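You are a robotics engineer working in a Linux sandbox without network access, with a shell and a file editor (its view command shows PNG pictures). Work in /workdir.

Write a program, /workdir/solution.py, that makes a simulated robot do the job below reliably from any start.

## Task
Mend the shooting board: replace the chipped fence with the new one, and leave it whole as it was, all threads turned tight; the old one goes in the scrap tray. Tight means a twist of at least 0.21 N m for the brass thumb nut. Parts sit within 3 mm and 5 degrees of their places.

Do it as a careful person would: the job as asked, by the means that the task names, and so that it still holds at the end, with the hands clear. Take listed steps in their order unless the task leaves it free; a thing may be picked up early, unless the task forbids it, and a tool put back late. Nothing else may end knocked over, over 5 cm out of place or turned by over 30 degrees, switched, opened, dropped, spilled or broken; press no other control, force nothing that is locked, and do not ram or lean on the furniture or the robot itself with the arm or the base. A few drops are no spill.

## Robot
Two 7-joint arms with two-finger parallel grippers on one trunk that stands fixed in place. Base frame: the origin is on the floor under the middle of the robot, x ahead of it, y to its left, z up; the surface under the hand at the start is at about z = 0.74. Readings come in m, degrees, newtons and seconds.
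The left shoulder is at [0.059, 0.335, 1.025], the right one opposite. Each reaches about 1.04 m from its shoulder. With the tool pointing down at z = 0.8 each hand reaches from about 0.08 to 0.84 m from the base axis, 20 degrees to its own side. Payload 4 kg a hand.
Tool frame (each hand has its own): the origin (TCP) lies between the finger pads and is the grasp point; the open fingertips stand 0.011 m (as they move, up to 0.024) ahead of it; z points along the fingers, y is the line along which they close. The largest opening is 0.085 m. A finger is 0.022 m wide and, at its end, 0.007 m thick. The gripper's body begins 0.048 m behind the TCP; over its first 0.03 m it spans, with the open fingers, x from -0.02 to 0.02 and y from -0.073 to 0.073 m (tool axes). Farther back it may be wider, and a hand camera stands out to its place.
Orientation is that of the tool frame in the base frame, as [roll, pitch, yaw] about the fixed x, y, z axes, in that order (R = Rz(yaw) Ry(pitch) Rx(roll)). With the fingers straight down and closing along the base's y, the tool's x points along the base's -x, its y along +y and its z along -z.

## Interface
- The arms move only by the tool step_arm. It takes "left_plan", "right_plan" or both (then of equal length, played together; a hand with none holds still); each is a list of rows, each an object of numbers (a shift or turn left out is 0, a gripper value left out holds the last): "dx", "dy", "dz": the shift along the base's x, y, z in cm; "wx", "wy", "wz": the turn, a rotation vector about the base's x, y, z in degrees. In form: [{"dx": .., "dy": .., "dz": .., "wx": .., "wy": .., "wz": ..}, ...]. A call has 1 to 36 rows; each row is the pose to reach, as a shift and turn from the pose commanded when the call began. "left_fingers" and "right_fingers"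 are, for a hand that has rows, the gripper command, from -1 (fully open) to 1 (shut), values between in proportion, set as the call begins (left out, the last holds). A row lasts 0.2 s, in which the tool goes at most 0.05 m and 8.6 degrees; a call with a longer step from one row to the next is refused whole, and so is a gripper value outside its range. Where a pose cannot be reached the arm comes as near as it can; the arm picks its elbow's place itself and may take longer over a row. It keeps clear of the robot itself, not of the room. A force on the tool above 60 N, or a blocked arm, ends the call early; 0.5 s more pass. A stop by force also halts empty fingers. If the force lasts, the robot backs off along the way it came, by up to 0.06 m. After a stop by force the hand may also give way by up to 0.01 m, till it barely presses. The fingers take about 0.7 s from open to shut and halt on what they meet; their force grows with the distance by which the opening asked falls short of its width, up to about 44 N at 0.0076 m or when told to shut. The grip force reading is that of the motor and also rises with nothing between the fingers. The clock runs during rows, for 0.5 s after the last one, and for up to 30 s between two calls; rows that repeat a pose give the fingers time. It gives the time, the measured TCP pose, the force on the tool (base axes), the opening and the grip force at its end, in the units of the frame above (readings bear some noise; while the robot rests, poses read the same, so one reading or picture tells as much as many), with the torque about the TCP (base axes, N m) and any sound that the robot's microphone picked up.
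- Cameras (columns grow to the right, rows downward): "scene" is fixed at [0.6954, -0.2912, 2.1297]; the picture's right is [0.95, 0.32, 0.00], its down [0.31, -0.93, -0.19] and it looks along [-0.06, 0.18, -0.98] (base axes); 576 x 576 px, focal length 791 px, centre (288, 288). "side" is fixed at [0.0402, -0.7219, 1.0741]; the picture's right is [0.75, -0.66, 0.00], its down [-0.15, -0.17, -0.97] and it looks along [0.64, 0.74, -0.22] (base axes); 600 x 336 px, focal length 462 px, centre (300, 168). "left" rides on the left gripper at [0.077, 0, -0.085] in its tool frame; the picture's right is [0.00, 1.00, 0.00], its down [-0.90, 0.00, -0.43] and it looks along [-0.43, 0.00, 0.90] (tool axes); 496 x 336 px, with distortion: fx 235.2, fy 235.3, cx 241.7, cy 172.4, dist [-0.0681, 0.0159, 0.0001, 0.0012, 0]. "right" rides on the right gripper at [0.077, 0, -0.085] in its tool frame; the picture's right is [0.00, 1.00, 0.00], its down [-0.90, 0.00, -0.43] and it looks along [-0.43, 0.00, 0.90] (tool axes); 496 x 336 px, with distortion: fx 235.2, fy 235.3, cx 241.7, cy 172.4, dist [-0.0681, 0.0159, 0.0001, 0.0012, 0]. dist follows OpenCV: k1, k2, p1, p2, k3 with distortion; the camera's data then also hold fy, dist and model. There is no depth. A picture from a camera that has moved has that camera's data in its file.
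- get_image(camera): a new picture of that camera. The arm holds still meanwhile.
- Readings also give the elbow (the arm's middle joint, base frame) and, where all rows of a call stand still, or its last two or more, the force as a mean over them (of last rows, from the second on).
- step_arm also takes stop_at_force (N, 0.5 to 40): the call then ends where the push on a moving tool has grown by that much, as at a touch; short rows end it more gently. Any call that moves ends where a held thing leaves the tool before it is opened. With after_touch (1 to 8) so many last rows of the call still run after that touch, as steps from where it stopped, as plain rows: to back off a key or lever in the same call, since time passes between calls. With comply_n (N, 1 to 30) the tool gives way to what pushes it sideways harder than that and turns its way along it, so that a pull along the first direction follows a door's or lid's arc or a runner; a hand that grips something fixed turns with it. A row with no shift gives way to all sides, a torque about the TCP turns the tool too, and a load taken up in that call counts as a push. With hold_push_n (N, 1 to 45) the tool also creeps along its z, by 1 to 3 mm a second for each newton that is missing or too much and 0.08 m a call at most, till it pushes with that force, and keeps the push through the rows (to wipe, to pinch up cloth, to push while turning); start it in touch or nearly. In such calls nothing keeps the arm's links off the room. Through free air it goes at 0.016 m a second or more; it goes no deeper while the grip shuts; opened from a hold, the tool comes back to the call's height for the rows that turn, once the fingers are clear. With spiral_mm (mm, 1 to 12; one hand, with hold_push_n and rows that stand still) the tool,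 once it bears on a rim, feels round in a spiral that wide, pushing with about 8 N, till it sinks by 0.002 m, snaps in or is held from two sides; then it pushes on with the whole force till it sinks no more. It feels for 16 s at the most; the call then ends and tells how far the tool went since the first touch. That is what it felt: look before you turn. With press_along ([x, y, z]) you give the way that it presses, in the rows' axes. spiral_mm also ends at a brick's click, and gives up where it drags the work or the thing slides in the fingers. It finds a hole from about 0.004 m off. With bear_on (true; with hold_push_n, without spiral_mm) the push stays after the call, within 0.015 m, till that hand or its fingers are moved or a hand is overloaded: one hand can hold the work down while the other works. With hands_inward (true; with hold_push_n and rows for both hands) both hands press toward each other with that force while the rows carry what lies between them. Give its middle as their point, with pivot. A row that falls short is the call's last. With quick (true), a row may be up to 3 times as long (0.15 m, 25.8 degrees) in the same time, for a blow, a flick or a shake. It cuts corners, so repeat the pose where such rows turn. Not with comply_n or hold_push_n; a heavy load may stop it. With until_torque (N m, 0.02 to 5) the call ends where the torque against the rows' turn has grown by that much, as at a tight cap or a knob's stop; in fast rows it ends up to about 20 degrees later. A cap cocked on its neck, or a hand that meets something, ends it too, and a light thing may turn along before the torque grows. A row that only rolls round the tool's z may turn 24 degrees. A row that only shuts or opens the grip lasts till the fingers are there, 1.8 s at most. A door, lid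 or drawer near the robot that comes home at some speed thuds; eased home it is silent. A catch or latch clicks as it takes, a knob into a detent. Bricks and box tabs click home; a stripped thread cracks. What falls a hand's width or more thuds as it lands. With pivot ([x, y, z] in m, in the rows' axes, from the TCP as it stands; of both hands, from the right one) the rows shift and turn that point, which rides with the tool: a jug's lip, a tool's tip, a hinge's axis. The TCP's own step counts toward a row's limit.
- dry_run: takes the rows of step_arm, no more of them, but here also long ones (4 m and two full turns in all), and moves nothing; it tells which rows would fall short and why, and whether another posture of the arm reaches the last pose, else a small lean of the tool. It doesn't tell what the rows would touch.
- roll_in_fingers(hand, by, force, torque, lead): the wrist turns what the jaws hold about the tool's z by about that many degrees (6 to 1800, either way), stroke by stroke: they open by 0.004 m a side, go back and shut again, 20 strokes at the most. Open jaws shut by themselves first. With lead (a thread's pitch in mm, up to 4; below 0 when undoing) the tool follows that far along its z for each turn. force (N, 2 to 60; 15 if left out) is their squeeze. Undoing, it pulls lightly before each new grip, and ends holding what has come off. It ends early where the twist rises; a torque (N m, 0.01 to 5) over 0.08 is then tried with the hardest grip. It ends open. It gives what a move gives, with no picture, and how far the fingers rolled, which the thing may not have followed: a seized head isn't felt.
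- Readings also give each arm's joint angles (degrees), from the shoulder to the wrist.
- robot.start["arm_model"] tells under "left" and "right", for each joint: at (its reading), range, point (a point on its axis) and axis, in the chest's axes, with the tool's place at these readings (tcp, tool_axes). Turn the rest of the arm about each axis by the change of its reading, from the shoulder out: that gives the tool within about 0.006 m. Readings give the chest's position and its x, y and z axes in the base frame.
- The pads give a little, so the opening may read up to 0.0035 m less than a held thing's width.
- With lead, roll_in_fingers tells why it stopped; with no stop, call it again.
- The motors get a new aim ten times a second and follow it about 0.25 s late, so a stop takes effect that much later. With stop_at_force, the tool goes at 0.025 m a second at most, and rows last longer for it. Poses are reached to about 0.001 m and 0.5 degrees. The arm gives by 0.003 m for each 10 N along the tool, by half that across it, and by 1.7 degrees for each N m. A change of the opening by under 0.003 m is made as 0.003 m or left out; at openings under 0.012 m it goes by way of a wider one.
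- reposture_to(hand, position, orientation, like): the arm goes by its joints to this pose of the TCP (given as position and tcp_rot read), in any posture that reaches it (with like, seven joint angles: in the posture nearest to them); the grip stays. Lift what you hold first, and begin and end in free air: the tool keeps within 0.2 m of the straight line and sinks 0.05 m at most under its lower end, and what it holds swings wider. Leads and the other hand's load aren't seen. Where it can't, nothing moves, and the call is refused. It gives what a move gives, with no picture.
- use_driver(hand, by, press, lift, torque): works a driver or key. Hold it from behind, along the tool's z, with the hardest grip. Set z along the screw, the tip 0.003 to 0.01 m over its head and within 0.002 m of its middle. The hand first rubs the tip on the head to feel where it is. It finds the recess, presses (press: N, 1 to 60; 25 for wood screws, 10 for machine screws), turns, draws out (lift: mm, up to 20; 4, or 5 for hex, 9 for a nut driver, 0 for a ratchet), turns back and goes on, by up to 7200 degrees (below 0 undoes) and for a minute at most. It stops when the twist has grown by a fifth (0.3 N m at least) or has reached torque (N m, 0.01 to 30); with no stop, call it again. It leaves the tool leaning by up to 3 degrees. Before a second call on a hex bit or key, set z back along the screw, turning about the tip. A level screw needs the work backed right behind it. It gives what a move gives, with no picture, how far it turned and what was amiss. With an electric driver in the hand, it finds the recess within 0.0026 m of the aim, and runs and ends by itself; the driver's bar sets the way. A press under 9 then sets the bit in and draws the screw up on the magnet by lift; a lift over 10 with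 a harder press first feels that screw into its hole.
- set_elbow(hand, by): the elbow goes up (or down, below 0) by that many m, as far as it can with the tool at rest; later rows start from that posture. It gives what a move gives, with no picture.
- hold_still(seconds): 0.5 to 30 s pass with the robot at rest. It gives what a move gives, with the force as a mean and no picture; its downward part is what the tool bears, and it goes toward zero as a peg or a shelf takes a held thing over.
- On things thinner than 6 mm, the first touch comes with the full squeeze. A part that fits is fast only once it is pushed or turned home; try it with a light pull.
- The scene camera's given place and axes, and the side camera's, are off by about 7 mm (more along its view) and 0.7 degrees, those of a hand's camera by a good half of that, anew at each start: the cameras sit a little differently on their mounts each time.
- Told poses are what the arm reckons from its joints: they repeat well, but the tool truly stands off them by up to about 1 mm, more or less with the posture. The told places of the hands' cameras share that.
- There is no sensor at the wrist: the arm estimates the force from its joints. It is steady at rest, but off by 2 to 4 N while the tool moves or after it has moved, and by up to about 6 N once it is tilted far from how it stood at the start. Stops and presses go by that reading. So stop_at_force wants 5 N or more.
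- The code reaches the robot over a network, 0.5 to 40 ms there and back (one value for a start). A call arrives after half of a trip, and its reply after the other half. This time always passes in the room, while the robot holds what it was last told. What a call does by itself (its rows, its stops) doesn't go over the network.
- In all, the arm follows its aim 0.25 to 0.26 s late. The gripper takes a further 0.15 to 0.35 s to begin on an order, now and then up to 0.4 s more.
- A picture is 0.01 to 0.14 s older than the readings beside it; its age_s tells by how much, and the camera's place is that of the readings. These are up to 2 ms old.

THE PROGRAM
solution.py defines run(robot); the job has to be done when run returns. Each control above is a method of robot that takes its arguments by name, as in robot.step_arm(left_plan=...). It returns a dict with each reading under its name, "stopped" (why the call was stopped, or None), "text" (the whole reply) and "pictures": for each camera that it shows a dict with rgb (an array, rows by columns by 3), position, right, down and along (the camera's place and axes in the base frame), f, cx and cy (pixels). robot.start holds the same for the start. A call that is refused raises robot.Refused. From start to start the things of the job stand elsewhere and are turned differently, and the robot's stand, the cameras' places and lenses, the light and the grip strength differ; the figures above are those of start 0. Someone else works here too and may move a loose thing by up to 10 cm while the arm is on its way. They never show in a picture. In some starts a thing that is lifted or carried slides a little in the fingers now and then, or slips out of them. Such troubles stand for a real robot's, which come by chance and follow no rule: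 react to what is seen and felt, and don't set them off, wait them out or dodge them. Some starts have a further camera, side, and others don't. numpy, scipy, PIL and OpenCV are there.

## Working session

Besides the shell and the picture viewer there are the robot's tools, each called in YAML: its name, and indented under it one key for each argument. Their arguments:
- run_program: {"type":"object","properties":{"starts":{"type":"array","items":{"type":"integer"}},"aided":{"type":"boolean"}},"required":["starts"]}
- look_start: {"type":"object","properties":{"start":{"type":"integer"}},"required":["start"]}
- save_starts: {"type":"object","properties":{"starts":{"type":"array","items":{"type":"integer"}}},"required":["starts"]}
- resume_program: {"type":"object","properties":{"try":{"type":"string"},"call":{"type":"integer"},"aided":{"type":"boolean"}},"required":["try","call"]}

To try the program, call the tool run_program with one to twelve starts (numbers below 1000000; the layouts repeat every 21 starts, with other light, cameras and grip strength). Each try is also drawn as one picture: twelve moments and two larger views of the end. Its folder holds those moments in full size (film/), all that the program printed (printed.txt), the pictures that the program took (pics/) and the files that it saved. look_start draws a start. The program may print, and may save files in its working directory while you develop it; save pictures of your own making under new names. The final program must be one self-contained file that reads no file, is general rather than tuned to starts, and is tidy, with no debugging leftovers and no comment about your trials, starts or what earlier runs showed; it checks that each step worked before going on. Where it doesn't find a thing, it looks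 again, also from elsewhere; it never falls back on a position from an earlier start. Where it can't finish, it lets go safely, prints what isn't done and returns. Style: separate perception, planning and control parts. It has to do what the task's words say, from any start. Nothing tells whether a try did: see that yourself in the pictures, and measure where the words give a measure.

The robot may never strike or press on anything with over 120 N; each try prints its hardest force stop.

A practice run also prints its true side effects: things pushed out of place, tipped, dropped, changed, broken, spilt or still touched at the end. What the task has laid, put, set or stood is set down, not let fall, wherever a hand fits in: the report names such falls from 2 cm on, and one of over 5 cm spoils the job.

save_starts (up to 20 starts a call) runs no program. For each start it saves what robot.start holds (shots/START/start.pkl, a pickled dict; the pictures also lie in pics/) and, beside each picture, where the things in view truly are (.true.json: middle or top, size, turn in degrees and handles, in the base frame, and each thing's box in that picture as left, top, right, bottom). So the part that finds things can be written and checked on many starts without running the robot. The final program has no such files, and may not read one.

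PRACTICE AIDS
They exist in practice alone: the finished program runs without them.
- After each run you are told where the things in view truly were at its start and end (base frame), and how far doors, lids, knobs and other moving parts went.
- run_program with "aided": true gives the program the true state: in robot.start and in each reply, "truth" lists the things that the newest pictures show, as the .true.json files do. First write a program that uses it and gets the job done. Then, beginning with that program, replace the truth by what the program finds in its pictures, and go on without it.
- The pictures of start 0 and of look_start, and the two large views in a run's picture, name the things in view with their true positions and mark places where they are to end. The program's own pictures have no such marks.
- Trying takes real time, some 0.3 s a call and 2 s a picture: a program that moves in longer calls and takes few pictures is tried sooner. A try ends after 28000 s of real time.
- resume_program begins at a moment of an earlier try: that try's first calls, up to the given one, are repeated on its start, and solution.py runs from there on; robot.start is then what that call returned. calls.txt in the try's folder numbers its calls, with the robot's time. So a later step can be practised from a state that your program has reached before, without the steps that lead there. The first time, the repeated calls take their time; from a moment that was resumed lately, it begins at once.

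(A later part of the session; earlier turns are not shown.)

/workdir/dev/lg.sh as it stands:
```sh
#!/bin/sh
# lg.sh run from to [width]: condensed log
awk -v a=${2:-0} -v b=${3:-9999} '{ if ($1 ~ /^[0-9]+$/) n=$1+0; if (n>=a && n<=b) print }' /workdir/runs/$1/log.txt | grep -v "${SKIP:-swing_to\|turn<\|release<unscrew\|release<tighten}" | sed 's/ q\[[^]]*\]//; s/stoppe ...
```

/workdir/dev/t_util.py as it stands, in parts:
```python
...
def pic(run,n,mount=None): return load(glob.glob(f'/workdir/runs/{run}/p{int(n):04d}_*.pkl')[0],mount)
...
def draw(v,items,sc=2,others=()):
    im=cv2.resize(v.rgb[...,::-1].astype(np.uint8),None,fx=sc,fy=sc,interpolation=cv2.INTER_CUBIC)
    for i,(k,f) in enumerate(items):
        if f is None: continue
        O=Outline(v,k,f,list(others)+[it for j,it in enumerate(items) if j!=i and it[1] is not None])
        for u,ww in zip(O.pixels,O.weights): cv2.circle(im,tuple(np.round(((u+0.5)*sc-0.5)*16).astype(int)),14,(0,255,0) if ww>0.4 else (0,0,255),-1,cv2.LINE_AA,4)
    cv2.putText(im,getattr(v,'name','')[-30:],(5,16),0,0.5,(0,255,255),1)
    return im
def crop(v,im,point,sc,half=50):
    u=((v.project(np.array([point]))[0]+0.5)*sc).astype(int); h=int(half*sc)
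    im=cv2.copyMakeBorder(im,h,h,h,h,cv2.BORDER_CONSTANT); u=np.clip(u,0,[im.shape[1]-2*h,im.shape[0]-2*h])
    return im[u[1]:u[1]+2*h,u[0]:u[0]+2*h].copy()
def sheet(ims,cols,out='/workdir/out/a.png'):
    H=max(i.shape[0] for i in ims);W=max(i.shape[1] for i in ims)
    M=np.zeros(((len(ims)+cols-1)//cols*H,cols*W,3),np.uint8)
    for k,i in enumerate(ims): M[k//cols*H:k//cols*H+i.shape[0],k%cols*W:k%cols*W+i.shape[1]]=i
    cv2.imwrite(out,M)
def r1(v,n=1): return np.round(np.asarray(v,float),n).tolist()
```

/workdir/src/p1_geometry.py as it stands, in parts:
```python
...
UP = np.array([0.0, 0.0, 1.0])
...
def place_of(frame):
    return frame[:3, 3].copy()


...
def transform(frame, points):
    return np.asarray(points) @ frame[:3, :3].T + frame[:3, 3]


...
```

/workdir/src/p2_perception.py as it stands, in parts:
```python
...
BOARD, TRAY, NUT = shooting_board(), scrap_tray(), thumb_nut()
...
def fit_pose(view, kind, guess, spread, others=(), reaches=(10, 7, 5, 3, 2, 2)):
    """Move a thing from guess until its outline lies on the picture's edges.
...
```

```bash
cd /workdir && grep -n "====\|!!!!" runs/020_start10/log.txt; dev/lg.sh 020_start14 295 345 200 | grep -v "PIC\|ease_down" | head -50;  SKIP=zzz dev/lg.sh 020_start14 420 437 200 | grep -v "PIC\|ease_down"
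```

```text
1:==== find the board and the new fence at call 0 t=0 real=0
17:==== take off the near nut at call 11 t=29 real=27
74:==== take off the far nut at call 63 t=178 real=202
175:==== take off the clamping bar at call 159 t=375 real=445
193:==== take off the chipped fence at call 172 t=394 real=465
211:==== lay the chipped fence in the scrap tray at call 185 t=415 real=486
251:==== fit the new fence at call 213 t=462 real=536
337:==== fit the clamping bar at call 278 t=520 real=593
407:==== screw on and tighten the far nut at call 326 t=563 real=641
830:==== screw on and tighten the near nut at call 634 t=971 real=1138
903:==== check the mended board at call 700 t=1121 real=1306
913:==== other at call 704 t=1124 real=1309
915:==== other at call 705 t=1126 real=1310
       fit see_board board s0.98 c0.99/0.00 m[689.2,-64.2,755.8] y0.5 t0 d[0.0,0.1,-0.2,0.0,0.0,0.1]
       fit is_seen_in_place clamping bar s0.96 c0.93/0.00 m[720.4,-134.1,803.8] y0.4 t1 d[0.6,-0.1,1.0,0.0,-0.7,-0.1]
==== screw on and tighten the far nut at call 295 t=530 real=618
 296 532s r travel<find<pick n5 p[739.5,-67.2,854.3] h21 e[0.2,0.2,0.5,0.1,0.1,-0.2] F[1.4,-1.2,-1.6] Tz0.1 o55.7/0  
       fit see_lying nut s0.99 c1.00/0.00 m[748.3,-64.8,781.4] y-44.9 t0 d[-0.1,-1.0,0.8,0.0,0.0,-0.0]
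 298 533s r travel<reach_down<take n2 p[743.7,-66.6,835.5] h21 e[-0.5,-0.2,0.3,-0.1,-0.1,-0.1] F[1.1,-2.4,-0.5] Tz0.08 o47.6/0  
 299 535s r move<reach_down<take n9 p[744.1,-66.7,799.5] h21 e[-0.1,-0.3,-0.7,-0.2,-0.1,-0.1] F[1.1,-0.4,0.4] Tz0.19 o47.6/0  
 300 537s r set_fingers<grip<take n1 p[744.1,-66.7,799.8] h21 e[-0.1,-0.3,-0.4,-0.2,-0.1,-0.1] F[1.0,-0.5,0.4] Tz0.15 o28.8/44  
 301 538s r move<lift<take n6 p[744.2,-66.4,823.1] h21 e[0.1,0.3,-0.3,-0.1,-0.2,-0.1] F[1.0,-2.0,-3.7] Tz0.08 o28.8/44  
       fit see_load nut s0.79 c1.00/0.00 m[747.8,-65.0,804.0] y21.4 t0 d[-0.5,-0.1,0.3,-0.0,0.1,-0.0]
 303 541s r travel<slide_on<start_thread n10 p[765.8,-134.7,872.5] h16 e[0.1,0.1,-0.5,-0.2,-0.1,-0.1] F[-0.1,-1.5,-1.7] Tz0.09 o28.8/44  
       fit see_load nut s0.89 c1.00/0.00 m[770.0,-132.8,848.8] y15.9 t0 d[-0.1,0.7,0.1,-0.0,-0.0,-0.0]
       fit see_board board s0.94 c1.00/0.00 m[689.0,-65.6,755.6] y0.5 t0 d[-0.2,-1.4,-0.4,-0.0,0.1,0.0]
 305 543s r move<line_up<slide_on n5 p[765.9,-136.7,857.1] h16 e[0.3,0.1,-0.0,0.3,0.2,-0.1] F[1.2,-1.7,-2.3] Tz0.19 o28.8/44  
       fit see_load nut s0.93 c1.00/0.00 m[769.7,-134.9,833.5] y15.8 t0 d[-0.1,-0.2,0.1,0.0,0.0,-0.0]
       fit see_board board s0.97 c1.00/0.00 m[688.9,-65.4,755.9] y0.5 t0 d[-0.1,0.2,-0.1,-0.0,0.0,-0.0]
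 307 544s r move<line_up<slide_on n2 p[765.9,-136.6,857.0] h16 e[0.6,-0.1,-0.1,0.2,0.2,-0.1] F[0.5,-1.8,-1.2] Tz0.17 o28.8/45  
       fit see_load nut s0.89 c1.00/0.00 m[769.6,-134.8,833.4] y15.9 t0 d[-0.3,0.1,0.1,0.0,-0.0,-0.0]
       fit see_board board s0.95 c1.00/0.00 m[688.7,-65.4,756.0] y0.5 t0 d[-0.2,-0.0,-0.0,0.0,0.0,0.0]
 315 549s r move<start_thread<fit_nut n2 p[765.3,-135.9,849.9] h16 e[0.0,0.6,1.0,0.2,0.2,-0.1] F[0.5,-1.5,1.3] Tz0.22 o28.8/45  
 316 551s r start_thread<fit_nut<<lambda> n8 p[764.5,-131.0,849.4] h-44 e[-0.6,1.0,0.7,-0.0,-0.1,-0.1] F[-1.8,-1.2,2.2] Tz0.23 o28.8/45  
 317 552s r move<comes_up<start_thread n4 p[765.2,-131.5,853.0] h-44 e[0.1,0.5,-0.4,-0.0,-0.1,0.0] F[-0.3,-2.5,-2.8] Tz0.1 o28.8/45  
 318 554s r move<lift<start_thread n5 p[765.0,-132.0,872.7] h-44 e[-0.1,0.0,-0.3,0.1,-0.1,0.1] F[1.8,-2.5,-2.2] Tz-0.05 o28.8/44  
       fit see_load nut s0.87 c1.00/0.00 m[767.3,-134.8,849.2] y-43.9 t0 d[-1.2,-0.5,0.0,-0.0,-0.0,-0.0]
 320 556s r travel<slide_on<start_thread n9 p[766.2,-134.8,873.6] h16 e[0.4,0.5,0.7,0.2,0.2,-0.1] F[1.0,-0.1,-1.2] Tz-0.08 o28.8/45  
       fit see_load nut s0.91 c1.00/0.00 m[770.1,-133.1,850.1] y15.9 t0 d[0.5,1.0,0.1,-0.0,0.0,-0.0]
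       fit see_board board s0.95 c1.00/0.00 m[688.9,-65.8,755.7] y0.5 t0 d[0.2,-0.4,-0.3,-0.0,0.0,-0.0]
 322 558s r move<line_up<slide_on n5 p[764.7,-136.7,855.4] h16 e[-0.7,0.1,-0.9,-0.0,0.1,-0.0] F[1.8,-1.0,0.2] Tz0.13 o28.8/45  
       fit see_load nut s0.92 c1.00/0.00 m[768.7,-135.1,832.0] y15.9 t0 d[-0.1,0.1,0.1,0.0,-0.0,-0.0]
       fit see_board board s0.97 c1.00/0.00 m[689.0,-65.4,755.7] y0.5 t0 d[0.0,0.4,-0.3,-0.0,0.0,-0.0]
 324 559s r move<line_up<slide_on n2 p[766.7,-136.6,856.6] h16 e[0.4,-0.1,-0.9,-0.2,-0.0,-0.1] F[1.7,-0.9,-1.5] Tz0.13 o28.8/45  
       fit see_load nut s0.91 c1.00/0.00 m[770.6,-135.1,833.3] y15.9 t0 d[-0.1,-0.1,0.1,0.0,-0.0,-0.0]
       fit see_board board s0.97 c1.00/0.00 m[688.8,-65.6,755.8] y0.5 t0 d[-0.2,-0.2,-0.2,-0.0,0.0,0.0]
 326 560s r move<line_up<slide_on n2 p[765.2,-136.2,856.7] h16 e[-0.1,0.0,-0.8,-0.3,-0.1,-0.1] F[2.8,-2.8,-1.8] Tz0.22 o28.8/45  
       fit see_load nut s0.90 c1.00/0.00 m[769.4,-135.0,833.5] y15.9 t0 d[0.3,-0.2,0.1,0.0,0.0,-0.0]
       fit see_board board s0.97 c1.00/0.00 m[689.0,-65.6,755.9] y0.5 t0 d[0.2,-0.1,-0.1,-0.0,0.0,0.0]
 335 566s r move<start_thread<fit_nut n2 p[765.2,-136.1,849.8] h16 e[-0.1,0.1,1.0,-0.3,-0.1,-0.1] F[1.8,-2.8,2.3] Tz0.3 o28.8/44  
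 336 568s r start_thread<fit_nut<<lambda> n8 p[765.6,-131.8,849.8] h-44 e[-0.6,0.2,1.2,-0.3,0.0,-0.1] F[-0.9,-1.4,4.5] Tz0.02 o28.8/45  
 337 570s r move<comes_up<start_thread n4 p[766.3,-131.9,852.4] h-44 e[0.1,0.1,-1.4,-0.3,0.0,-0.1] F[0.2,-2.5,-3.7] Tz0.07 o28.8/45  
 338 571s r move<lift<start_thread n5 p[766.0,-131.8,872.3] h-44 e[-0.2,0.2,-0.3,-0.3,0.0,0.0] F[0.3,-0.9,-3.2] Tz0.07 o28.8/45  
       fit see_load nut s0.94 c1.00/0.00 m[768.3,-134.1,849.1] y-44.0 t0 d[-0.9,0.7,0.0,-0.0,-0.0,-0.0]
 340 573s r travel<slide_on<start_thread n9 p[766.6,-135.4,872.5] h16 e[-0.0,0.3,-0.0,-0.1,0.1,0.0] F[0.6,-1.6,-2.0] Tz0.05 o28.8/44  
       fit see_load nut s0.85 c1.00/0.00 m[770.5,-134.0,849.4] y15.9 t0 d[0.9,0.7,0.1,-0.0,0.0,-0.0]
       fit see_board board s0.98 c1.00/0.00 m[688.9,-65.5,755.9] y0.5 t0 d[-0.1,0.1,-0.1,-0.0,0.0,-0.0]
 342 575s r move<line_up<slide_on n5 p[765.7,-136.7,855.8] h16 e[0.1,-0.2,-0.7,0.0,-0.2,-0.0] F[2.0,-0.2,-1.3] Tz0.11 o28.8/45  
       fit see_load nut s0.84 c1.00/0.00 m[769.5,-135.1,832.8] y15.8 t0 d[-0.2,0.1,0.1,-0.0,0.0,-0.0]
       fit see_board board s0.97 c1.00/0.00 m[688.9,-65.5,755.9] y0.5 t0 d[-0.1,0.1,-0.1,-0.0,0.0,0.0]
 344 576s r move<line_up<slide_on n3 p[765.7,-135.8,852.0] h16 e[-0.1,0.0,-0.8,0.1,-0.2,0.2] F[1.1,-1.4,-0.8] Tz0.14 o28.8/45  
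       fit see_load nut s0.85 c1.00/0.00 m[769.6,-134.3,833.5] y16.1 t0 d[0.3,0.1,0.2,0.0,0.0,-0.0]
       fit see_board board s0.77 c1.00/0.00 m[689.0,-65.0,756.0] y0.5 t0 d[0.1,0.4,-0.0,0.0,0.0,-0.0]
 420 730s r turn<tighten<fit_nut n15 p[767.9,-132.4,838.6] h-44 e[0.4,-0.2,-0.3,-0.1,-0.3,0.1] F[3.7,-4.9,-1.0] Tz0.18 o28.8/44  
 421 731s r set_fingers<release<tighten n1 p[766.1,-130.7,838.5] h-44 e[-1.6,1.6,-0.4,-0.1,-0.1,0.0] F[0.5,-1.6,0.9] Tz0.05 o40.0/0  
 422 734s r swing_to<tighten<fit_nut n6 p[768.3,-138.9,838.8] h76 e[-1.4,0.3,-0.1,0.0,-0.2,0.1] F[2.0,-1.6,-0.6] Tz0.27 o40.0/0  
 423 735s r set_fingers<grip<swing_to n1 p[769.4,-138.5,839.0] h76 e[-0.3,0.7,0.1,0.1,-0.4,0.0] F[3.4,-0.2,-0.6] Tz0.06 o28.8/44  
 424 739s r turn<tighten<fit_nut n13 p[767.1,-133.1,838.4] h-28 e[0.0,0.1,-0.1,-0.1,-0.3,0.3] F[5.0,-4.5,-0.1] Tz0.1 o28.8/45  
 425 739s r turn<tighten<fit_nut n1 p[767.2,-132.9,838.4] h-32 e[-0.0,0.0,-0.1,-0.1,-0.4,0.3] F[4.5,-3.3,-1.2] Tz0.17 o28.8/45  
 426 740s r turn<tighten<fit_nut n1 p[767.3,-132.7,838.4] h-36 e[-0.1,-0.0,-0.1,-0.1,-0.3,0.1] F[4.8,-4.3,0.7] Tz0.09 o28.8/45  
 427 741s r turn<tighten<fit_nut n1 p[767.6,-132.6,838.5] h-40 e[0.0,-0.2,0.0,-0.1,-0.3,-0.0] F[2.9,-5.0,0.4] Tz0.13 o28.8/45  
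 428 742s r turn<tighten<fit_nut n1 p[767.7,-132.4,838.5] h-44 e[-0.1,-0.2,0.0,-0.1,-0.3,0.3] F[4.3,-2.3,-1.2] Tz0.14 o28.8/44  
 429 743s r set_fingers<release<tighten n1 p[766.1,-131.3,838.2] h-44 e[-1.7,0.9,-0.3,-0.1,-0.3,0.2] F[0.9,-0.5,-1.2] Tz0.04 o40.0/0  
 430 746s r swing_to<tighten<fit_nut n7 p[767.9,-138.6,837.9] h76 e[-1.8,0.5,-0.6,0.1,0.1,0.3] F[3.9,-0.4,-0.4] Tz0.21 o40.0/0  
 431 747s r set_fingers<grip<swing_to n1 p[769.3,-139.1,838.1] h76 e[-0.4,0.0,-0.4,0.2,-0.1,0.1] F[5.4,1.3,-1.6] Tz0.15 o28.8/45  
 432 750s r turn<tighten<fit_nut n13 p[766.0,-135.0,837.6] h1 e[-0.6,0.2,-0.7,-0.1,-0.5,0.0] F[0.5,-3.5,0.1] Tz-0.08 o28.8/45  STOP10 the torque grew by the amount asked
 433 750s r turn<tighten<fit_nut n1 p[765.8,-134.8,837.6] h-2 e[-0.8,0.1,-0.7,-0.1,-0.5,1.2] F[1.5,-2.0,-0.9] Tz0.42 o28.8/45  
 434 751s r turn<tighten<fit_nut n1 p[765.7,-134.5,837.6] h-6 e[-0.9,0.1,-0.7,-0.3,-0.6,1.2] F[3.6,-3.1,-0.8] Tz0.44 o29.1/45  
 435 752s r turn<tighten<fit_nut n1 p[765.7,-134.0,837.7] h-9 e[-1.0,0.3,-0.6,-0.3,-0.6,1.3] F[2.5,-1.2,-1.6] Tz0.51 o29.1/45  
 436 753s r set_fingers<release<tighten n1 p[765.6,-133.9,837.7] h-10 e[-1.1,0.4,-0.6,-0.3,-0.6,0.3] F[1.8,-1.7,-0.2] Tz0.07 o40.3/0  
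 437 754s r move<back_off<fit_nut n4 p[755.9,-132.3,876.7] h-10 e[-0.6,0.1,-0.3,-0.3,-0.6,0.3] F[-0.1,-1.5,-2.0] Tz0.11 o40.3/0  
==== screw on and tighten the near nut at call 437 t=754 real=884
```

```bash
cd /workdir && for s in 14 10 9 1 17 18; do echo "-- $s"; grep -B3 -A1 "start_thread<fit_nut<" runs/020_start$s/log.txt | grep -v "^--" | sed 's/ q\[[^]]*\]//' | awk '{$2="";$3=""; print}' | cut -c1-170; done
```

```text
-- 14
313   ease_down<slide_on<start_thread n1 p[765.7,-136.6,849.7] h16 e[0.4,-0.1,0.1,0.2,0.2,-0.1] F[0.7,-2.0,-1.1] Tz0.19 o28.8/45
314   ease_down<slide_on<start_thread n1 p[765.3,-135.9,849.9] h16 e[0.0,0.6,1.8,0.2,0.2,-0.1] F[0.2,-1.9,0.4] Tz0.22 o28.8/44
315   move<start_thread<fit_nut n2 p[765.3,-135.9,849.9] h16 e[0.0,0.6,1.0,0.2,0.2,-0.1] F[0.5,-1.5,1.3] Tz0.22 o28.8/45
316   start_thread<fit_nut<<lambda> n8 p[764.5,-131.0,849.4] h-44 e[-0.6,1.0,0.7,-0.0,-0.1,-0.1] F[-1.8,-1.2,2.2] Tz0.23 o28.8/45
317   move<comes_up<start_thread n4 p[765.2,-131.5,853.0] h-44 e[0.1,0.5,-0.4,-0.0,-0.1,0.0] F[-0.3,-2.5,-2.8] Tz0.1 o28.8/45
333   ease_down<slide_on<start_thread n1 p[765.2,-136.1,849.8] h16 e[-0.1,0.1,1.3,-0.3,-0.1,-0.1] F[1.1,-2.9,3.0] Tz0.3 o28.8/45
334   ease_down<slide_on<start_thread n1 p[765.2,-136.1,849.8] h16 e[-0.1,0.1,2.8,-0.3,-0.2,-0.1] F[0.7,-3.1,4.2] Tz0.31 o28.8/45
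335   move<start_thread<fit_nut n2 p[765.2,-136.1,849.8] h16 e[-0.1,0.1,1.0,-0.3,-0.1,-0.1] F[1.8,-2.8,2.3] Tz0.3 o28.8/44
336   start_thread<fit_nut<<lambda> n8 p[765.6,-131.8,849.8] h-44 e[-0.6,0.2,1.2,-0.3,0.0,-0.1] F[-0.9,-1.4,4.5] Tz0.02 o28.8/45
337   move<comes_up<start_thread n4 p[766.3,-131.9,852.4] h-44 e[0.1,0.1,-1.4,-0.3,0.0,-0.1] F[0.2,-2.5,-3.7] Tz0.07 o28.8/45
351   ease_down<slide_on<start_thread n1 p[766.0,-135.8,845.0] h16 e[0.2,0.0,1.2,0.1,-0.3,0.2] F[-0.4,-2.5,2.1] Tz0.14 o28.8/45
352   ease_down<slide_on<start_thread n1 p[766.0,-135.8,845.0] h16 e[0.2,0.0,2.7,0.1,-0.3,0.2] F[-0.8,-2.6,3.3] Tz0.15 o28.8/45
353   move<start_thread<fit_nut n2 p[766.0,-135.8,845.0] h16 e[0.2,0.0,1.0,0.1,-0.3,0.3] F[-0.4,-2.5,2.1] Tz0.15 o28.8/45
354   start_thread<fit_nut<<lambda> n8 p[767.0,-131.5,844.7] h-44 e[0.4,0.0,0.9,-0.3,-0.3,0.2] F[3.0,-1.8,1.6] Tz0.13 o28.8/45
355   move<comes_up<start_thread n4 p[767.0,-131.5,844.7] h-44 e[0.4,0.0,-4.0,-0.3,-0.3,0.2] F[4.9,-1.6,-5.0] Tz0.12 o28.8/44
-- 10
414   wiggle<slide_on<start_thread n26 p[715.3,11.6,848.8] h28 e[-1.1,-0.9,0.5,-0.0,0.3,-0.0] F[-2.4,-0.9,0.3] Tz0.03 o28.8/37
415   ease_down<slide_on<start_thread n1 p[715.3,11.6,848.7] h28 e[-1.1,-0.9,1.9,-0.0,0.3,-0.0] F[-2.4,-1.6,1.4] Tz0.03 o28.8/37
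416   move<start_thread<fit_nut n2 p[715.4,11.5,848.6] h28 e[-1.0,-1.0,0.9,-0.0,0.3,-0.0] F[-1.9,-1.4,0.4] Tz0.03 o28.8/36
417   start_thread<fit_nut<<lambda> n7 p[715.5,17.2,848.7] h-27 e[-2.2,1.4,1.2,-0.2,0.3,0.0] F[-4.4,0.5,-0.4] Tz0.08 o28.8/37
418   move<comes_up<start_thread n4 p[718.0,15.7,853.9] h-27 e[0.3,-0.1,1.2,0.2,-0.0,0.1] F[0.7,0.1,-1.5] Tz0.05 o28.8/37
459   ease_down<slide_on<start_thread n1 p[715.7,12.1,848.4] h29 e[-0.7,-1.0,1.4,-0.2,0.2,0.4] F[-1.8,-2.8,2.2] Tz0.08 o28.8/37
460   ease_down<slide_on<start_thread n1 p[715.4,11.9,847.3] h29 e[-1.0,-1.2,1.8,-0.2,0.3,0.4] F[-2.5,-2.9,1.4] Tz0.13 o28.8/37
461   move<start_thread<fit_nut n2 p[715.5,11.9,847.3] h29 e[-0.9,-1.2,1.0,-0.2,0.3,0.4] F[-2.0,-2.6,0.6] Tz0.13 o28.8/37
462   start_thread<fit_nut<<lambda> n7 p[715.8,17.3,847.0] h-27 e[-1.8,1.2,0.9,-0.0,0.2,0.2] F[-2.6,-0.5,1.4] Tz-0.03 o28.8/37
463   move<comes_up<start_thread n4 p[715.9,17.4,850.1] h-27 e[-1.7,1.3,-0.9,-0.1,0.3,0.2] F[-1.2,0.8,-1.9] Tz-0.14 o28.8/37
536   ease_down<slide_on<start_thread n1 p[716.2,12.2,846.3] h28 e[0.0,-0.7,0.9,-0.3,0.1,0.1] F[-0.3,-1.8,0.4] Tz0.17 o28.8/37
537   ease_down<slide_on<start_thread n1 p[716.2,12.2,846.3] h28 e[0.0,-0.7,2.4,-0.3,0.1,0.1] F[-0.2,-2.5,2.6] Tz0.2 o28.8/37
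538   move<start_thread<fit_nut n2 p[716.2,12.2,846.3] h28 e[0.0,-0.7,1.0,-0.3,0.1,0.2] F[0.0,-2.4,1.3] Tz0.21 o28.8/37
539   start_thread<fit_nut<<lambda> n7 p[716.3,16.8,846.0] h-27 e[-1.4,-0.2,0.9,-0.2,0.4,-0.1] F[-5.8,-1.3,2.7] Tz-0.02 o28.8/38
540   move<comes_up<start_thread n4 p[716.3,16.8,846.1] h-27 e[-1.4,-0.2,-3.9,-0.1,0.5,-0.1] F[-2.2,-0.5,-4.5] Tz-0.01 o28.8/36
650   ease_down<slide_on<start_thread n1 p[621.5,15.1,843.6] h32 e[-0.3,-0.2,0.4,0.1,0.2,0.2] F[-0.8,-0.4,0.0] Tz0.14 o29.5/36
651   ease_down<slide_on<start_thread n1 p[621.5,15.1,843.6] h32 e[-0.3,-0.2,1.9,0.1,0.2,0.2] F[-1.4,-0.8,3.2] Tz0.16 o29.5/37
652   move<start_thread<fit_nut n2 p[621.5,15.1,843.6] h32 e[-0.3,-0.2,1.0,0.2,0.3,0.2] F[-0.8,-0.6,2.8] Tz0.16 o29.5/36
653   start_thread<fit_nut<<lambda> n9 p[621.7,13.8,843.4] h-38 e[-1.0,-0.9,1.0,0.1,0.2,0.4] F[-3.6,-0.8,4.3] Tz0.02 o29.5/37
654   move<comes_up<start_thread n4 p[621.7,13.8,843.4] h-38 e[-1.0,-0.9,-4.0,0.1,0.2,0.4] F[-3.3,0.4,-5.0] Tz-0.04 o29.5/37
-- 9
320   ease_down<slide_on<start_thread n1 p[764.0,-136.9,846.6] h15 e[-0.1,0.1,1.4,0.3,0.1,0.1] F[-0.7,0.3,1.6] Tz0.08 o28.8/44
321   ease_down<slide_on<start_thread n1 p[764.0,-136.9,846.6] h15 e[-0.1,0.1,2.9,0.3,0.1,0.1] F[-0.8,0.2,3.4] Tz0.09 o28.8/43
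322   move<start_thread<fit_nut n2 p[764.0,-136.9,846.6] h15 e[-0.1,0.1,1.0,0.3,0.1,0.1] F[0.0,0.3,2.8] Tz0.09 o28.8/44
323   start_thread<fit_nut<<lambda> n8 p[765.3,-131.8,846.1] h-44 e[0.9,1.4,0.7,-0.1,-0.5,0.4] F[4.7,0.1,0.8] Tz0.14 o28.8/44
324   move<comes_up<start_thread n4 p[764.9,-132.3,846.1] h-45 e[0.5,0.9,-4.0,0.1,-0.3,-0.3] F[3.7,0.8,-5.3] Tz0.11 o28.8/44
426   ease_down<slide_on<start_thread n1 p[666.9,-136.2,844.5] h18 e[-0.9,0.1,1.4,-0.1,-0.2,0.0] F[0.0,-1.2,2.5] Tz0.22 o28.8/44
427   ease_down<slide_on<start_thread n1 p[666.9,-136.2,844.5] h18 e[-0.9,0.1,2.9,-0.0,-0.3,0.0] F[-0.3,-1.3,4.2] Tz0.21 o28.8/44
428   move<start_thread<fit_nut n2 p[666.9,-136.2,844.5] h18 e[-0.9,0.1,1.0,-0.0,-0.3,-0.1] F[0.3,-0.8,3.1] Tz0.19 o28.8/44
429   start_thread<fit_nut<<lambda> n9 p[667.5,-134.8,844.3] h-52 e[0.9,2.0,1.0,0.2,-0.2,-0.1] F[4.2,2.6,2.6] Tz0.15 o28.8/44
430   move<comes_up<start_thread n4 p[667.1,-135.1,844.3] h-52 e[0.5,1.7,-4.0,0.2,-0.1,-0.2] F[4.6,3.2,-3.8] Tz0.13 o28.8/44
-- 1
305   ease_down<slide_on<start_thread n1 p[717.6,-135.3,846.3] h17 e[0.0,0.6,1.6,-0.1,-0.0,-0.1] F[-0.1,-2.7,4.3] Tz0.39 o28.9/42
306   ease_down<slide_on<start_thread n1 p[717.6,-135.3,846.3] h17 e[0.0,0.6,3.1,-0.1,-0.1,-0.1] F[-0.2,-2.8,6.0] Tz0.39 o28.9/42
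307   move<start_thread<fit_nut n2 p[717.6,-135.3,846.3] h17 e[0.0,0.6,1.0,-0.1,-0.0,-0.1] F[0.4,-2.7,5.0] Tz0.39 o28.9/41
308   start_thread<fit_nut<<lambda> n9 p[718.8,-132.4,846.0] h-53 e[-0.0,-1.1,0.9,-0.2,0.1,-0.2] F[2.6,-2.0,2.7] Tz0.08 o28.9/42
309   move<comes_up<start_thread n4 p[718.8,-132.4,846.0] h-53 e[-0.0,-1.1,-4.0,-0.3,0.1,-0.4] F[4.3,-1.8,-3.8] Tz0.1 o28.9/42
391   ease_down<slide_on<start_thread n1 p[620.9,-134.4,843.8] h20 e[-0.1,-0.2,0.6,-0.0,-0.2,-0.2] F[0.1,-1.3,4.1] Tz0.24 o28.9/41
392   ease_down<slide_on<start_thread n1 p[620.9,-134.4,843.8] h20 e[-0.1,-0.2,2.1,-0.0,-0.2,-0.2] F[-0.3,-1.7,6.6] Tz0.24 o28.9/42
393   move<start_thread<fit_nut n2 p[620.9,-134.4,843.8] h20 e[-0.1,-0.2,1.0,-0.0,-0.2,-0.2] F[0.4,-1.5,5.3] Tz0.23 o28.9/42
394   start_thread<fit_nut<<lambda> n9 p[620.5,-135.4,843.8] h-50 e[-0.5,-2.2,1.2,-0.2,-0.0,-0.1] F[-2.6,-4.0,4.7] Tz0.23 o28.9/41
395   move<comes_up<start_thread n4 p[620.5,-135.4,843.8] h-51 e[-0.5,-2.2,-4.0,-0.2,0.0,-0.3] F[-1.3,-3.9,-3.2] Tz0.17 o28.9/42
-- 17
284   ease_down<slide_on<start_thread n1 p[717.8,-136.0,845.4] h17 e[0.4,0.2,1.5,0.2,0.0,0.1] F[-0.5,1.4,1.7] Tz0.05 o28.8/32
285   ease_down<slide_on<start_thread n1 p[717.8,-136.0,845.4] h17 e[0.4,0.2,3.0,0.2,0.0,0.1] F[-0.8,1.6,3.5] Tz0.03 o28.8/32
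286   move<start_thread<fit_nut n2 p[717.8,-136.0,845.4] h17 e[0.4,0.2,1.0,0.2,0.0,0.1] F[-0.5,2.0,1.8] Tz0.09 o28.8/32
287   start_thread<fit_nut<<lambda> n9 p[718.1,-134.4,844.8] h-53 e[0.3,0.8,0.6,-0.1,-0.1,-0.2] F[-0.9,-0.9,3.4] Tz-0.03 o28.8/32
288   move<comes_up<start_thread n4 p[718.1,-134.5,844.9] h-53 e[0.3,0.7,-3.9,0.0,-0.1,-0.2] F[0.7,-0.3,-3.3] Tz-0.01 o28.8/32
355   ease_down<slide_on<start_thread n1 p[617.1,-135.8,843.8] h19 e[-0.1,0.3,0.6,-0.1,-0.1,-0.2] F[-5.7,-0.3,0.5] Tz0.04 o28.8/32
356   ease_down<slide_on<start_thread n1 p[617.0,-135.8,843.8] h19 e[-0.2,0.3,2.1,-0.1,-0.1,-0.2] F[-6.0,-0.6,3.6] Tz0.04 o28.8/32
357   move<start_thread<fit_nut n2 p[617.0,-135.8,843.8] h19 e[-0.2,0.3,1.0,-0.1,-0.1,-0.2] F[-5.2,-0.3,2.7] Tz0.04 o28.8/31
358   start_thread<fit_nut<<lambda> n9 p[617.8,-134.0,843.7] h-51 e[1.0,1.4,1.1,-0.1,0.0,-0.2] F[-1.1,1.3,2.9] Tz0.05 o28.8/31
359   move<comes_up<start_thread n4 p[617.8,-134.0,843.7] h-51 e[1.0,1.4,-4.0,-0.0,0.1,-0.2] F[1.1,2.5,-4.7] Tz0.05 o28.8/32
-- 18
272   ease_down<slide_on<start_thread n1 p[668.3,-86.4,844.8] h22 e[0.1,0.1,1.4,0.1,-0.3,0.0] F[-1.6,0.0,2.8] Tz-0.02 o28.8/39
273   ease_down<slide_on<start_thread n1 p[668.2,-86.4,844.8] h22 e[-0.0,0.1,2.9,0.1,-0.3,0.0] F[-2.1,-0.3,5.9] Tz-0.05 o28.8/39
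274   move<start_thread<fit_nut n2 p[668.2,-86.4,844.8] h22 e[-0.0,0.1,1.0,0.1,-0.3,-0.1] F[-1.7,0.0,3.5] Tz-0.02 o28.8/39
275   start_thread<fit_nut<<lambda> n9 p[668.5,-85.3,844.5] h-48 e[-1.1,1.5,0.9,0.2,-0.1,-0.2] F[-4.3,2.9,3.7] Tz0.09 o28.8/39
276   move<comes_up<start_thread n4 p[668.5,-85.3,844.5] h-48 e[-1.1,1.5,-4.0,0.2,-0.1,-0.2] F[-3.0,3.8,-3.9] Tz0.08 o28.8/39
346   ease_down<slide_on<start_thread n1 p[567.2,-86.8,843.9] h26 e[0.3,0.0,1.1,0.0,0.2,0.4] F[-2.5,0.6,4.1] Tz-0.03 o28.8/39
347   ease_down<slide_on<start_thread n1 p[567.2,-86.8,843.9] h26 e[0.3,0.0,2.6,0.0,0.2,0.4] F[-3.2,0.1,7.8] Tz-0.02 o28.8/39
348   move<start_thread<fit_nut n2 p[567.2,-86.8,843.9] h26 e[0.3,0.0,1.0,0.0,0.2,0.4] F[-2.3,0.5,4.6] Tz-0.02 o28.8/39
349   start_thread<fit_nut<<lambda> n9 p[567.3,-85.3,843.8] h-44 e[-1.6,0.6,1.1,0.2,0.1,0.4] F[-7.7,-2.0,5.5] Tz0.03 o28.8/40
350   move<comes_up<start_thread n4 p[567.3,-85.3,843.8] h-44 e[-1.6,0.6,-4.0,0.3,0.2,0.5] F[-4.5,1.7,-5.6] Tz-0.03 o28.8/39
```

```bash
cd /workdir && SKIP=zzz dev/lg.sh 020_start10 326 634 170 | grep -v "PIC\|fit see" | awk '{k=$4; if (k!=p) {if (c>1) print "   x" c; print; c=1} else c++; p=k}' | sed -n 1,70p
```

```text
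       fit is_seen_in_place clamping bar s0.95 c1.00/0.00 m[672.5,14.4,802.7] y-0.5 t1 d[0.4,0.3,-0.6,0.0,1.1,-0.2]
==== screw on and tighten the far nut at call 326 t=563 real=641
 327 566s r travel<find<pick n7 p[687.3,74.2,853.2] h33 e[-0.4,0.2,0.4,0.0,0.1,-0.2] F[1.1,0.3,0.6] Tz0.13 o56.0/0  
 329 567s r travel<reach_down<take n2 p[699.2,82.7,833.5] h33 e[0.6,-0.3,-0.5,0.0,0.1,-0.3] F[0.5,1.5,2.3] Tz0.13 o48.0/0  
 330 569s r move<reach_down<take n8 p[698.2,83.1,801.0] h33 e[-0.4,0.1,-0.0,-0.2,-0.1,0.0] F[1.1,1.8,1.5] Tz0.07 o48.0/0  
 331 571s r set_fingers<grip<take n1 p[698.2,83.2,801.2] h33 e[-0.4,0.2,0.2,-0.1,-0.2,0.0] F[0.7,2.0,1.7] Tz0.04 o29.3/37  
 332 572s r move<lift<take n5 p[698.6,83.2,820.4] h33 e[0.4,0.0,0.2,-0.1,-0.2,0.0] F[1.5,1.6,0.1] Tz-0.12 o29.3/37  
 334 576s r travel<slide_on<start_thread n10 p[717.2,12.9,870.1] h28 e[-0.1,0.1,0.5,-0.2,-0.3,0.1] F[0.2,1.2,0.0] Tz0.02 o29.3/37  
 336 577s r move<line_up<slide_on n4 p[716.9,13.0,855.7] h28 e[0.3,0.1,0.6,-0.2,-0.0,0.1] F[1.9,1.3,-0.6] Tz0.05 o29.3/37  
   x5
 346 582s r ease_down<slide_on<start_thread n1 p[715.9,12.7,854.4] h28 e[0.3,-0.6,0.1,-0.2,-0.1,0.1] F[1.6,0.0,0.0] Tz0.15 o29.3/37  
   x5
 351 591s r wiggle<slide_on<start_thread n26 p[716.0,12.8,851.2] h28 e[0.4,-0.5,2.7,-0.1,-0.0,-0.0] F[-0.3,-1.0,6.4] Tz0.2 o29.3/37  
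 352 592s r move<lift<slide_on n2 p[716.0,12.7,851.2] h28 e[0.4,-0.6,0.0,-0.1,0.1,-0.0] F[0.4,-0.6,2.7] Tz0.2 o29.3/37  
   x2
 355 594s r travel<slide_on<start_thread n2 p[716.6,12.5,870.4] h28 e[0.6,-0.3,-0.6,0.0,0.1,-0.1] F[1.2,0.2,0.0] Tz0.03 o28.8/37  
 357 596s r move<line_up<slide_on n5 p[716.0,13.0,855.5] h28 e[0.1,0.1,-0.1,0.1,0.1,-0.1] F[0.4,1.9,0.6] Tz0.06 o28.8/37  
 359 597s r ease_down<slide_on<start_thread n1 p[716.1,12.7,853.9] h28 e[0.2,-0.2,-0.2,0.1,0.1,-0.1] F[0.4,2.4,0.8] Tz0.06 o28.8/36  
   x5
 364 606s r wiggle<slide_on<start_thread n26 p[715.5,12.6,850.9] h28 e[-0.4,-0.3,2.6,0.2,-0.1,0.3] F[-0.2,0.7,5.5] Tz0.09 o28.8/37  
 365 607s r move<lift<slide_on n2 p[715.5,12.5,851.3] h28 e[-0.4,-0.4,0.4,0.1,-0.0,0.3] F[0.7,1.2,1.9] Tz0.09 o28.8/37  
   x2
 368 610s r travel<slide_on<start_thread n2 p[716.0,12.1,870.3] h28 e[-0.5,-0.6,-0.7,0.2,-0.2,-0.1] F[1.6,-0.4,-0.1] Tz-0.05 o28.8/37  
 370 612s r move<line_up<slide_on n5 p[716.0,13.8,856.0] h28 e[-0.3,0.5,0.4,-0.2,0.2,0.2] F[2.0,1.5,-0.2] Tz0.09 o28.8/36  
   x8
 385 620s r ease_down<slide_on<start_thread n1 p[716.6,13.0,854.0] h28 e[0.2,0.5,0.5,-0.2,-0.0,0.1] F[1.4,0.5,0.3] Tz0.13 o28.8/37  
   x4
 389 628s r wiggle<slide_on<start_thread n26 p[716.3,12.4,851.2] h28 e[-0.1,-0.1,2.6,-0.1,-0.1,0.1] F[-0.5,0.3,3.4] Tz0.05 o28.8/37  
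 390 629s r move<lift<slide_on n2 p[716.2,12.4,851.2] h28 e[-0.2,-0.1,0.0,-0.2,-0.0,0.1] F[0.0,0.4,0.9] Tz0.06 o28.8/37  
   x2
 393 632s r travel<slide_on<start_thread n2 p[716.9,13.0,871.1] h28 e[0.2,0.0,-0.3,-0.2,-0.0,-0.1] F[0.8,1.3,-0.6] Tz-0.03 o28.8/37  
 395 634s r move<line_up<slide_on n5 p[716.4,12.5,855.4] h28 e[0.1,-0.0,0.4,-0.2,0.0,0.3] F[1.7,0.7,0.6] Tz0.19 o28.8/37  
 397 635s r ease_down<slide_on<start_thread n1 p[716.5,12.7,854.1] h28 e[0.2,0.2,0.6,-0.2,-0.0,0.3] F[1.9,1.2,0.5] Tz0.18 o28.8/37  
   x4
 401 643s r wiggle<slide_on<start_thread n26 p[715.9,12.6,850.9] h28 e[-0.4,0.1,2.3,-0.2,-0.1,0.3] F[0.8,-1.3,3.1] Tz0.21 o28.8/37  
 402 644s r move<lift<slide_on n2 p[715.8,12.6,850.9] h28 e[-0.5,0.1,0.0,-0.2,-0.0,0.3] F[1.4,-1.2,0.4] Tz0.22 o28.8/36  
   x2
 405 647s r travel<slide_on<start_thread n2 p[716.4,14.0,870.6] h28 e[0.2,0.7,-0.5,-0.1,-0.1,0.3] F[0.5,0.9,1.1] Tz-0.01 o28.8/37  
 407 649s r move<line_up<slide_on n5 p[716.4,13.0,855.2] h28 e[-0.0,0.5,-0.2,-0.1,-0.2,-0.0] F[1.0,0.4,2.3] Tz0.18 o28.8/36  
 409 650s r ease_down<slide_on<start_thread n1 p[716.5,13.1,854.1] h28 e[0.1,0.6,0.2,-0.1,-0.2,-0.0] F[0.7,0.6,1.7] Tz0.16 o28.8/37  
   x5
 414 658s r wiggle<slide_on<start_thread n26 p[715.3,11.6,848.8] h28 e[-1.1,-0.9,0.5,-0.0,0.3,-0.0] F[-2.4,-0.9,0.3] Tz0.03 o28.8/37  
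 415 659s r ease_down<slide_on<start_thread n1 p[715.3,11.6,848.7] h28 e[-1.1,-0.9,1.9,-0.0,0.3,-0.0] F[-2.4,-1.6,1.4] Tz0.03 o28.8/37  
 416 660s r move<start_thread<fit_nut n2 p[715.4,11.5,848.6] h28 e[-1.0,-1.0,0.9,-0.0,0.3,-0.0] F[-1.9,-1.4,0.4] Tz0.03 o28.8/36  
 417 662s r start_thread<fit_nut<<lambda> n7 p[715.5,17.2,848.7] h-27 e[-2.2,1.4,1.2,-0.2,0.3,0.0] F[-4.4,0.5,-0.4] Tz0.08 o28.8/37  
 418 663s r move<comes_up<start_thread n4 p[718.0,15.7,853.9] h-27 e[0.3,-0.1,1.2,0.2,-0.0,0.1] F[0.7,0.1,-1.5] Tz0.05 o28.8/37  
 419 665s r move<lift<start_thread n5 p[718.2,15.7,872.2] h-27 e[0.5,-0.1,1.2,0.2,-0.0,0.1] F[1.2,-0.6,-1.2] Tz-0.01 o28.8/37  
 421 667s r travel<slide_on<start_thread n8 p[716.6,11.8,872.4] h28 e[0.2,0.2,1.4,0.2,0.1,-0.1] F[0.2,0.0,1.3] Tz-0.02 o28.8/37  
 423 669s r move<line_up<slide_on n5 p[717.1,12.6,854.7] h28 e[0.5,-0.4,-0.1,0.2,0.1,-0.2] F[0.3,0.4,-0.3] Tz0.09 o28.8/37  
   x3
 429 672s r ease_down<slide_on<start_thread n1 p[716.6,13.4,854.0] h28 e[-0.1,-0.4,0.3,-0.2,0.0,-0.1] F[0.2,0.2,-0.8] Tz-0.02 o28.8/37  
   x4
 433 680s r wiggle<slide_on<start_thread n26 p[716.8,13.1,851.1] h28 e[0.1,-0.7,2.7,-0.1,-0.2,0.3] F[-0.5,0.2,3.8] Tz-0.02 o28.8/37  
 434 681s r move<lift<slide_on n2 p[716.7,13.1,851.1] h28 e[-0.0,-0.7,0.0,-0.2,-0.1,0.3] F[0.3,0.6,0.4] Tz-0.02 o28.8/37  
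   x2
 437 685s r travel<slide_on<start_thread n2 p[715.9,12.5,871.2] h28 e[-0.4,-0.5,-0.2,-0.1,0.1,0.2] F[0.5,1.1,0.1] Tz-0.02 o28.8/36  
 439 687s r move<line_up<slide_on n5 p[716.7,13.3,855.3] h28 e[0.0,-0.1,-0.1,-0.2,0.0,-0.2] F[0.3,1.2,1.4] Tz0.1 o28.8/37  
 441 688s r ease_down<slide_on<start_thread n1 p[716.8,13.3,854.5] h28 e[0.1,-0.1,0.6,-0.2,0.0,-0.2] F[-0.2,1.3,1.0] Tz0.09 o28.8/36  
   x5
 446 696s r wiggle<slide_on<start_thread n26 p[716.8,12.7,851.3] h28 e[0.1,-0.7,3.1,0.0,0.0,-0.3] F[-0.9,-0.3,3.6] Tz0.13 o28.8/36  
 447 697s r move<lift<slide_on n2 p[717.0,13.3,852.0] h28 e[0.3,-0.1,0.7,0.0,0.0,-0.3] F[1.3,1.6,-0.2] Tz0.07 o28.8/36  
   x2
 450 700s r travel<slide_on<start_thread n2 p[717.3,13.0,871.5] h28 e[0.6,0.1,0.1,0.2,-0.1,-0.4] F[1.0,0.1,-0.2] Tz-0.03 o28.8/37  
 452 702s r move<line_up<slide_on n5 p[716.3,13.3,855.7] h28 e[-0.1,0.2,0.3,-0.1,0.2,-0.0] F[1.2,0.1,-0.1] Tz0.12 o28.8/37  
 454 703s r ease_down<slide_on<start_thread n1 p[716.3,13.3,854.5] h28 e[-0.1,0.2,0.6,-0.1,0.2,-0.0] F[1.8,-0.2,0.0] Tz0.17 o28.8/36  
   x4
 458 711s r wiggle<slide_on<start_thread n26 p[715.7,12.1,848.5] h29 e[-0.7,-1.0,0.0,-0.2,0.2,0.4] F[-0.5,-1.7,0.5] Tz0.08 o28.8/37  
 459 712s r ease_down<slide_on<start_thread n1 p[715.7,12.1,848.4] h29 e[-0.7,-1.0,1.4,-0.2,0.2,0.4] F[-1.8,-2.8,2.2] Tz0.08 o28.8/37  
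   x2
 461 713s r move<start_thread<fit_nut n2 p[715.5,11.9,847.3] h29 e[-0.9,-1.2,1.0,-0.2,0.3,0.4] F[-2.0,-2.6,0.6] Tz0.13 o28.8/37  
```

```bash
cd /workdir && python3 - <<'E'
exec(open('dev/t_util.py').read())
ims=[]
for r,n in (('020_start14',302),('020_start14',304),('020_start14',306),('020_start14',345),('020_start10',333),('020_start10',335),('020_start10',345),('020_start10',358),('020_start10',642)):
    v=pic(r,n); k,f,_=v.believed[6 if n!=642 else 5]
    T=[t for t in v.truth if 'nut' in t['name'] and t['centre'][2]>0.79]; T=max(T,key=lambda t:t['centre'][2])
    F=fit_pose(v,NUT,f,(0.002, 0.002, 0.0007, 0.4, 0.7, 1), reaches=(6, 4, 3, 2, 2))
    print(r,n,'true',r1(np.array(T['centre'])*1e3),T['tilt'],'bel',r1(transform(f,UP*.0085)*1e3),'fit',r1(transform(F.frame,UP*.0085)*1e3),round(F.support,2), r1(np.sqrt(np.diag(F.covariance))[:3]*1e3,2))
    ims.append(crop(v,draw(v,[(NUT,F.frame)],4),place_of(f),4,55))
sheet(ims,3)
E
```

```text
020_start14 302 true [748.0, -65.0, 804.0] 0 bel [748.3, -64.9, 803.7] fit [747.8, -65.0, 804.0] 0.79 [0.37, 0.2, 0.63]
020_start14 304 true [773.0, -133.0, 854.0] 10 bel [770.0, -133.5, 848.7] fit [770.0, -132.8, 848.8] 0.89 [0.29, 0.21, 0.64]
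020_start14 306 true [773.0, -135.0, 839.0] 10 bel [769.9, -134.6, 833.4] fit [769.7, -134.9, 833.5] 0.93 [0.29, 0.21, 0.64]
020_start14 345 true [770.0, -135.0, 833.0] 1 bel [769.2, -134.5, 833.3] fit [769.6, -134.3, 833.5] 0.85 [0.33, 0.17, 0.55]
020_start10 333 true [702.0, 86.0, 800.0] 0 bel [702.3, 85.5, 800.4] fit [703.1, 84.7, 800.5] 0.79 [0.3, 0.23, 0.59]
020_start10 335 true [720.0, 15.0, 849.0] 1 bel [721.9, 14.0, 850.3] fit [721.4, 13.7, 850.5] 0.73 [0.32, 0.22, 0.6]
020_start10 345 true [721.0, 16.0, 836.0] 7 bel [721.2, 14.5, 834.3] fit [720.9, 14.3, 834.3] 0.99 [0.28, 0.21, 0.63]
020_start10 358 true [721.0, 16.0, 835.0] 7 bel [721.4, 14.9, 834.1] fit [721.2, 14.3, 834.1] 0.92 [0.28, 0.21, 0.63]Traceback (most recent call last):
  File "<stdin>", line 4, in <module>
  File "<string>", line 18, in pic
IndexError: list index out of range
```

View /workdir/out/a.png

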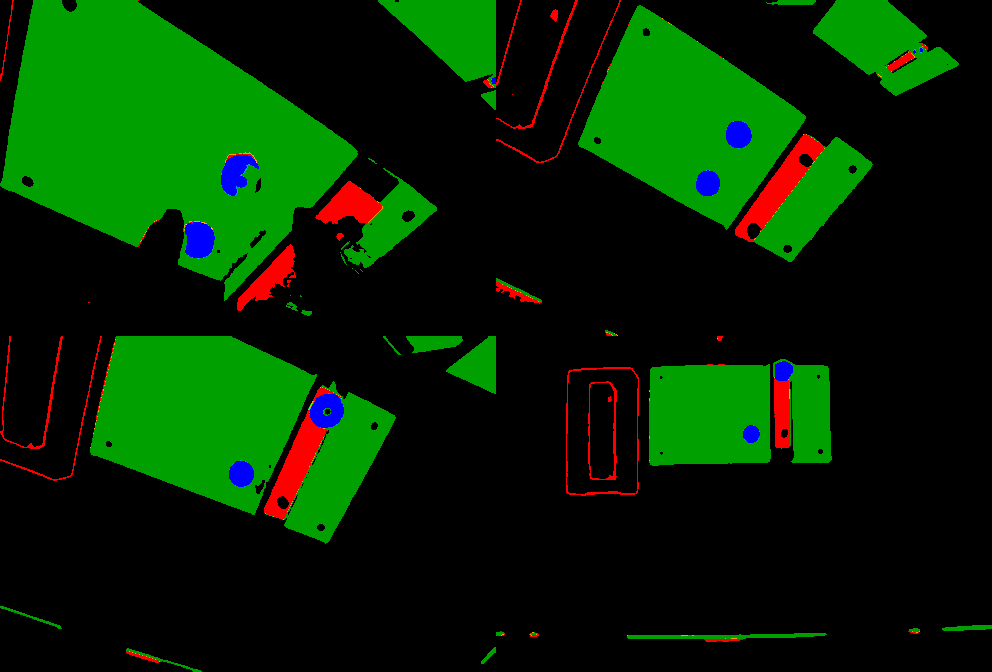

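```bash
cd /workdir && python3 - <<'E'
exec(open('dev/t_util.py').read())
ims=[]
for r,n in (('020_start14',302),('020_start14',304),('020_start14',345),('020_start10',333),('020_start10',335),('020_start10',345)):
    v=pic(r,n); k,f,_=v.believed[6]
    F=fit_pose(v,NUT,f,(0.002, 0.002, 0.0007, 0.4, 0.7, 1), reaches=(6, 4, 3, 2, 2))
    ims.append(crop(v,draw(v,[(NUT,F.frame)],5),place_of(f),5,45))
sheet(ims,3)
E
```

```text
(no output)
```

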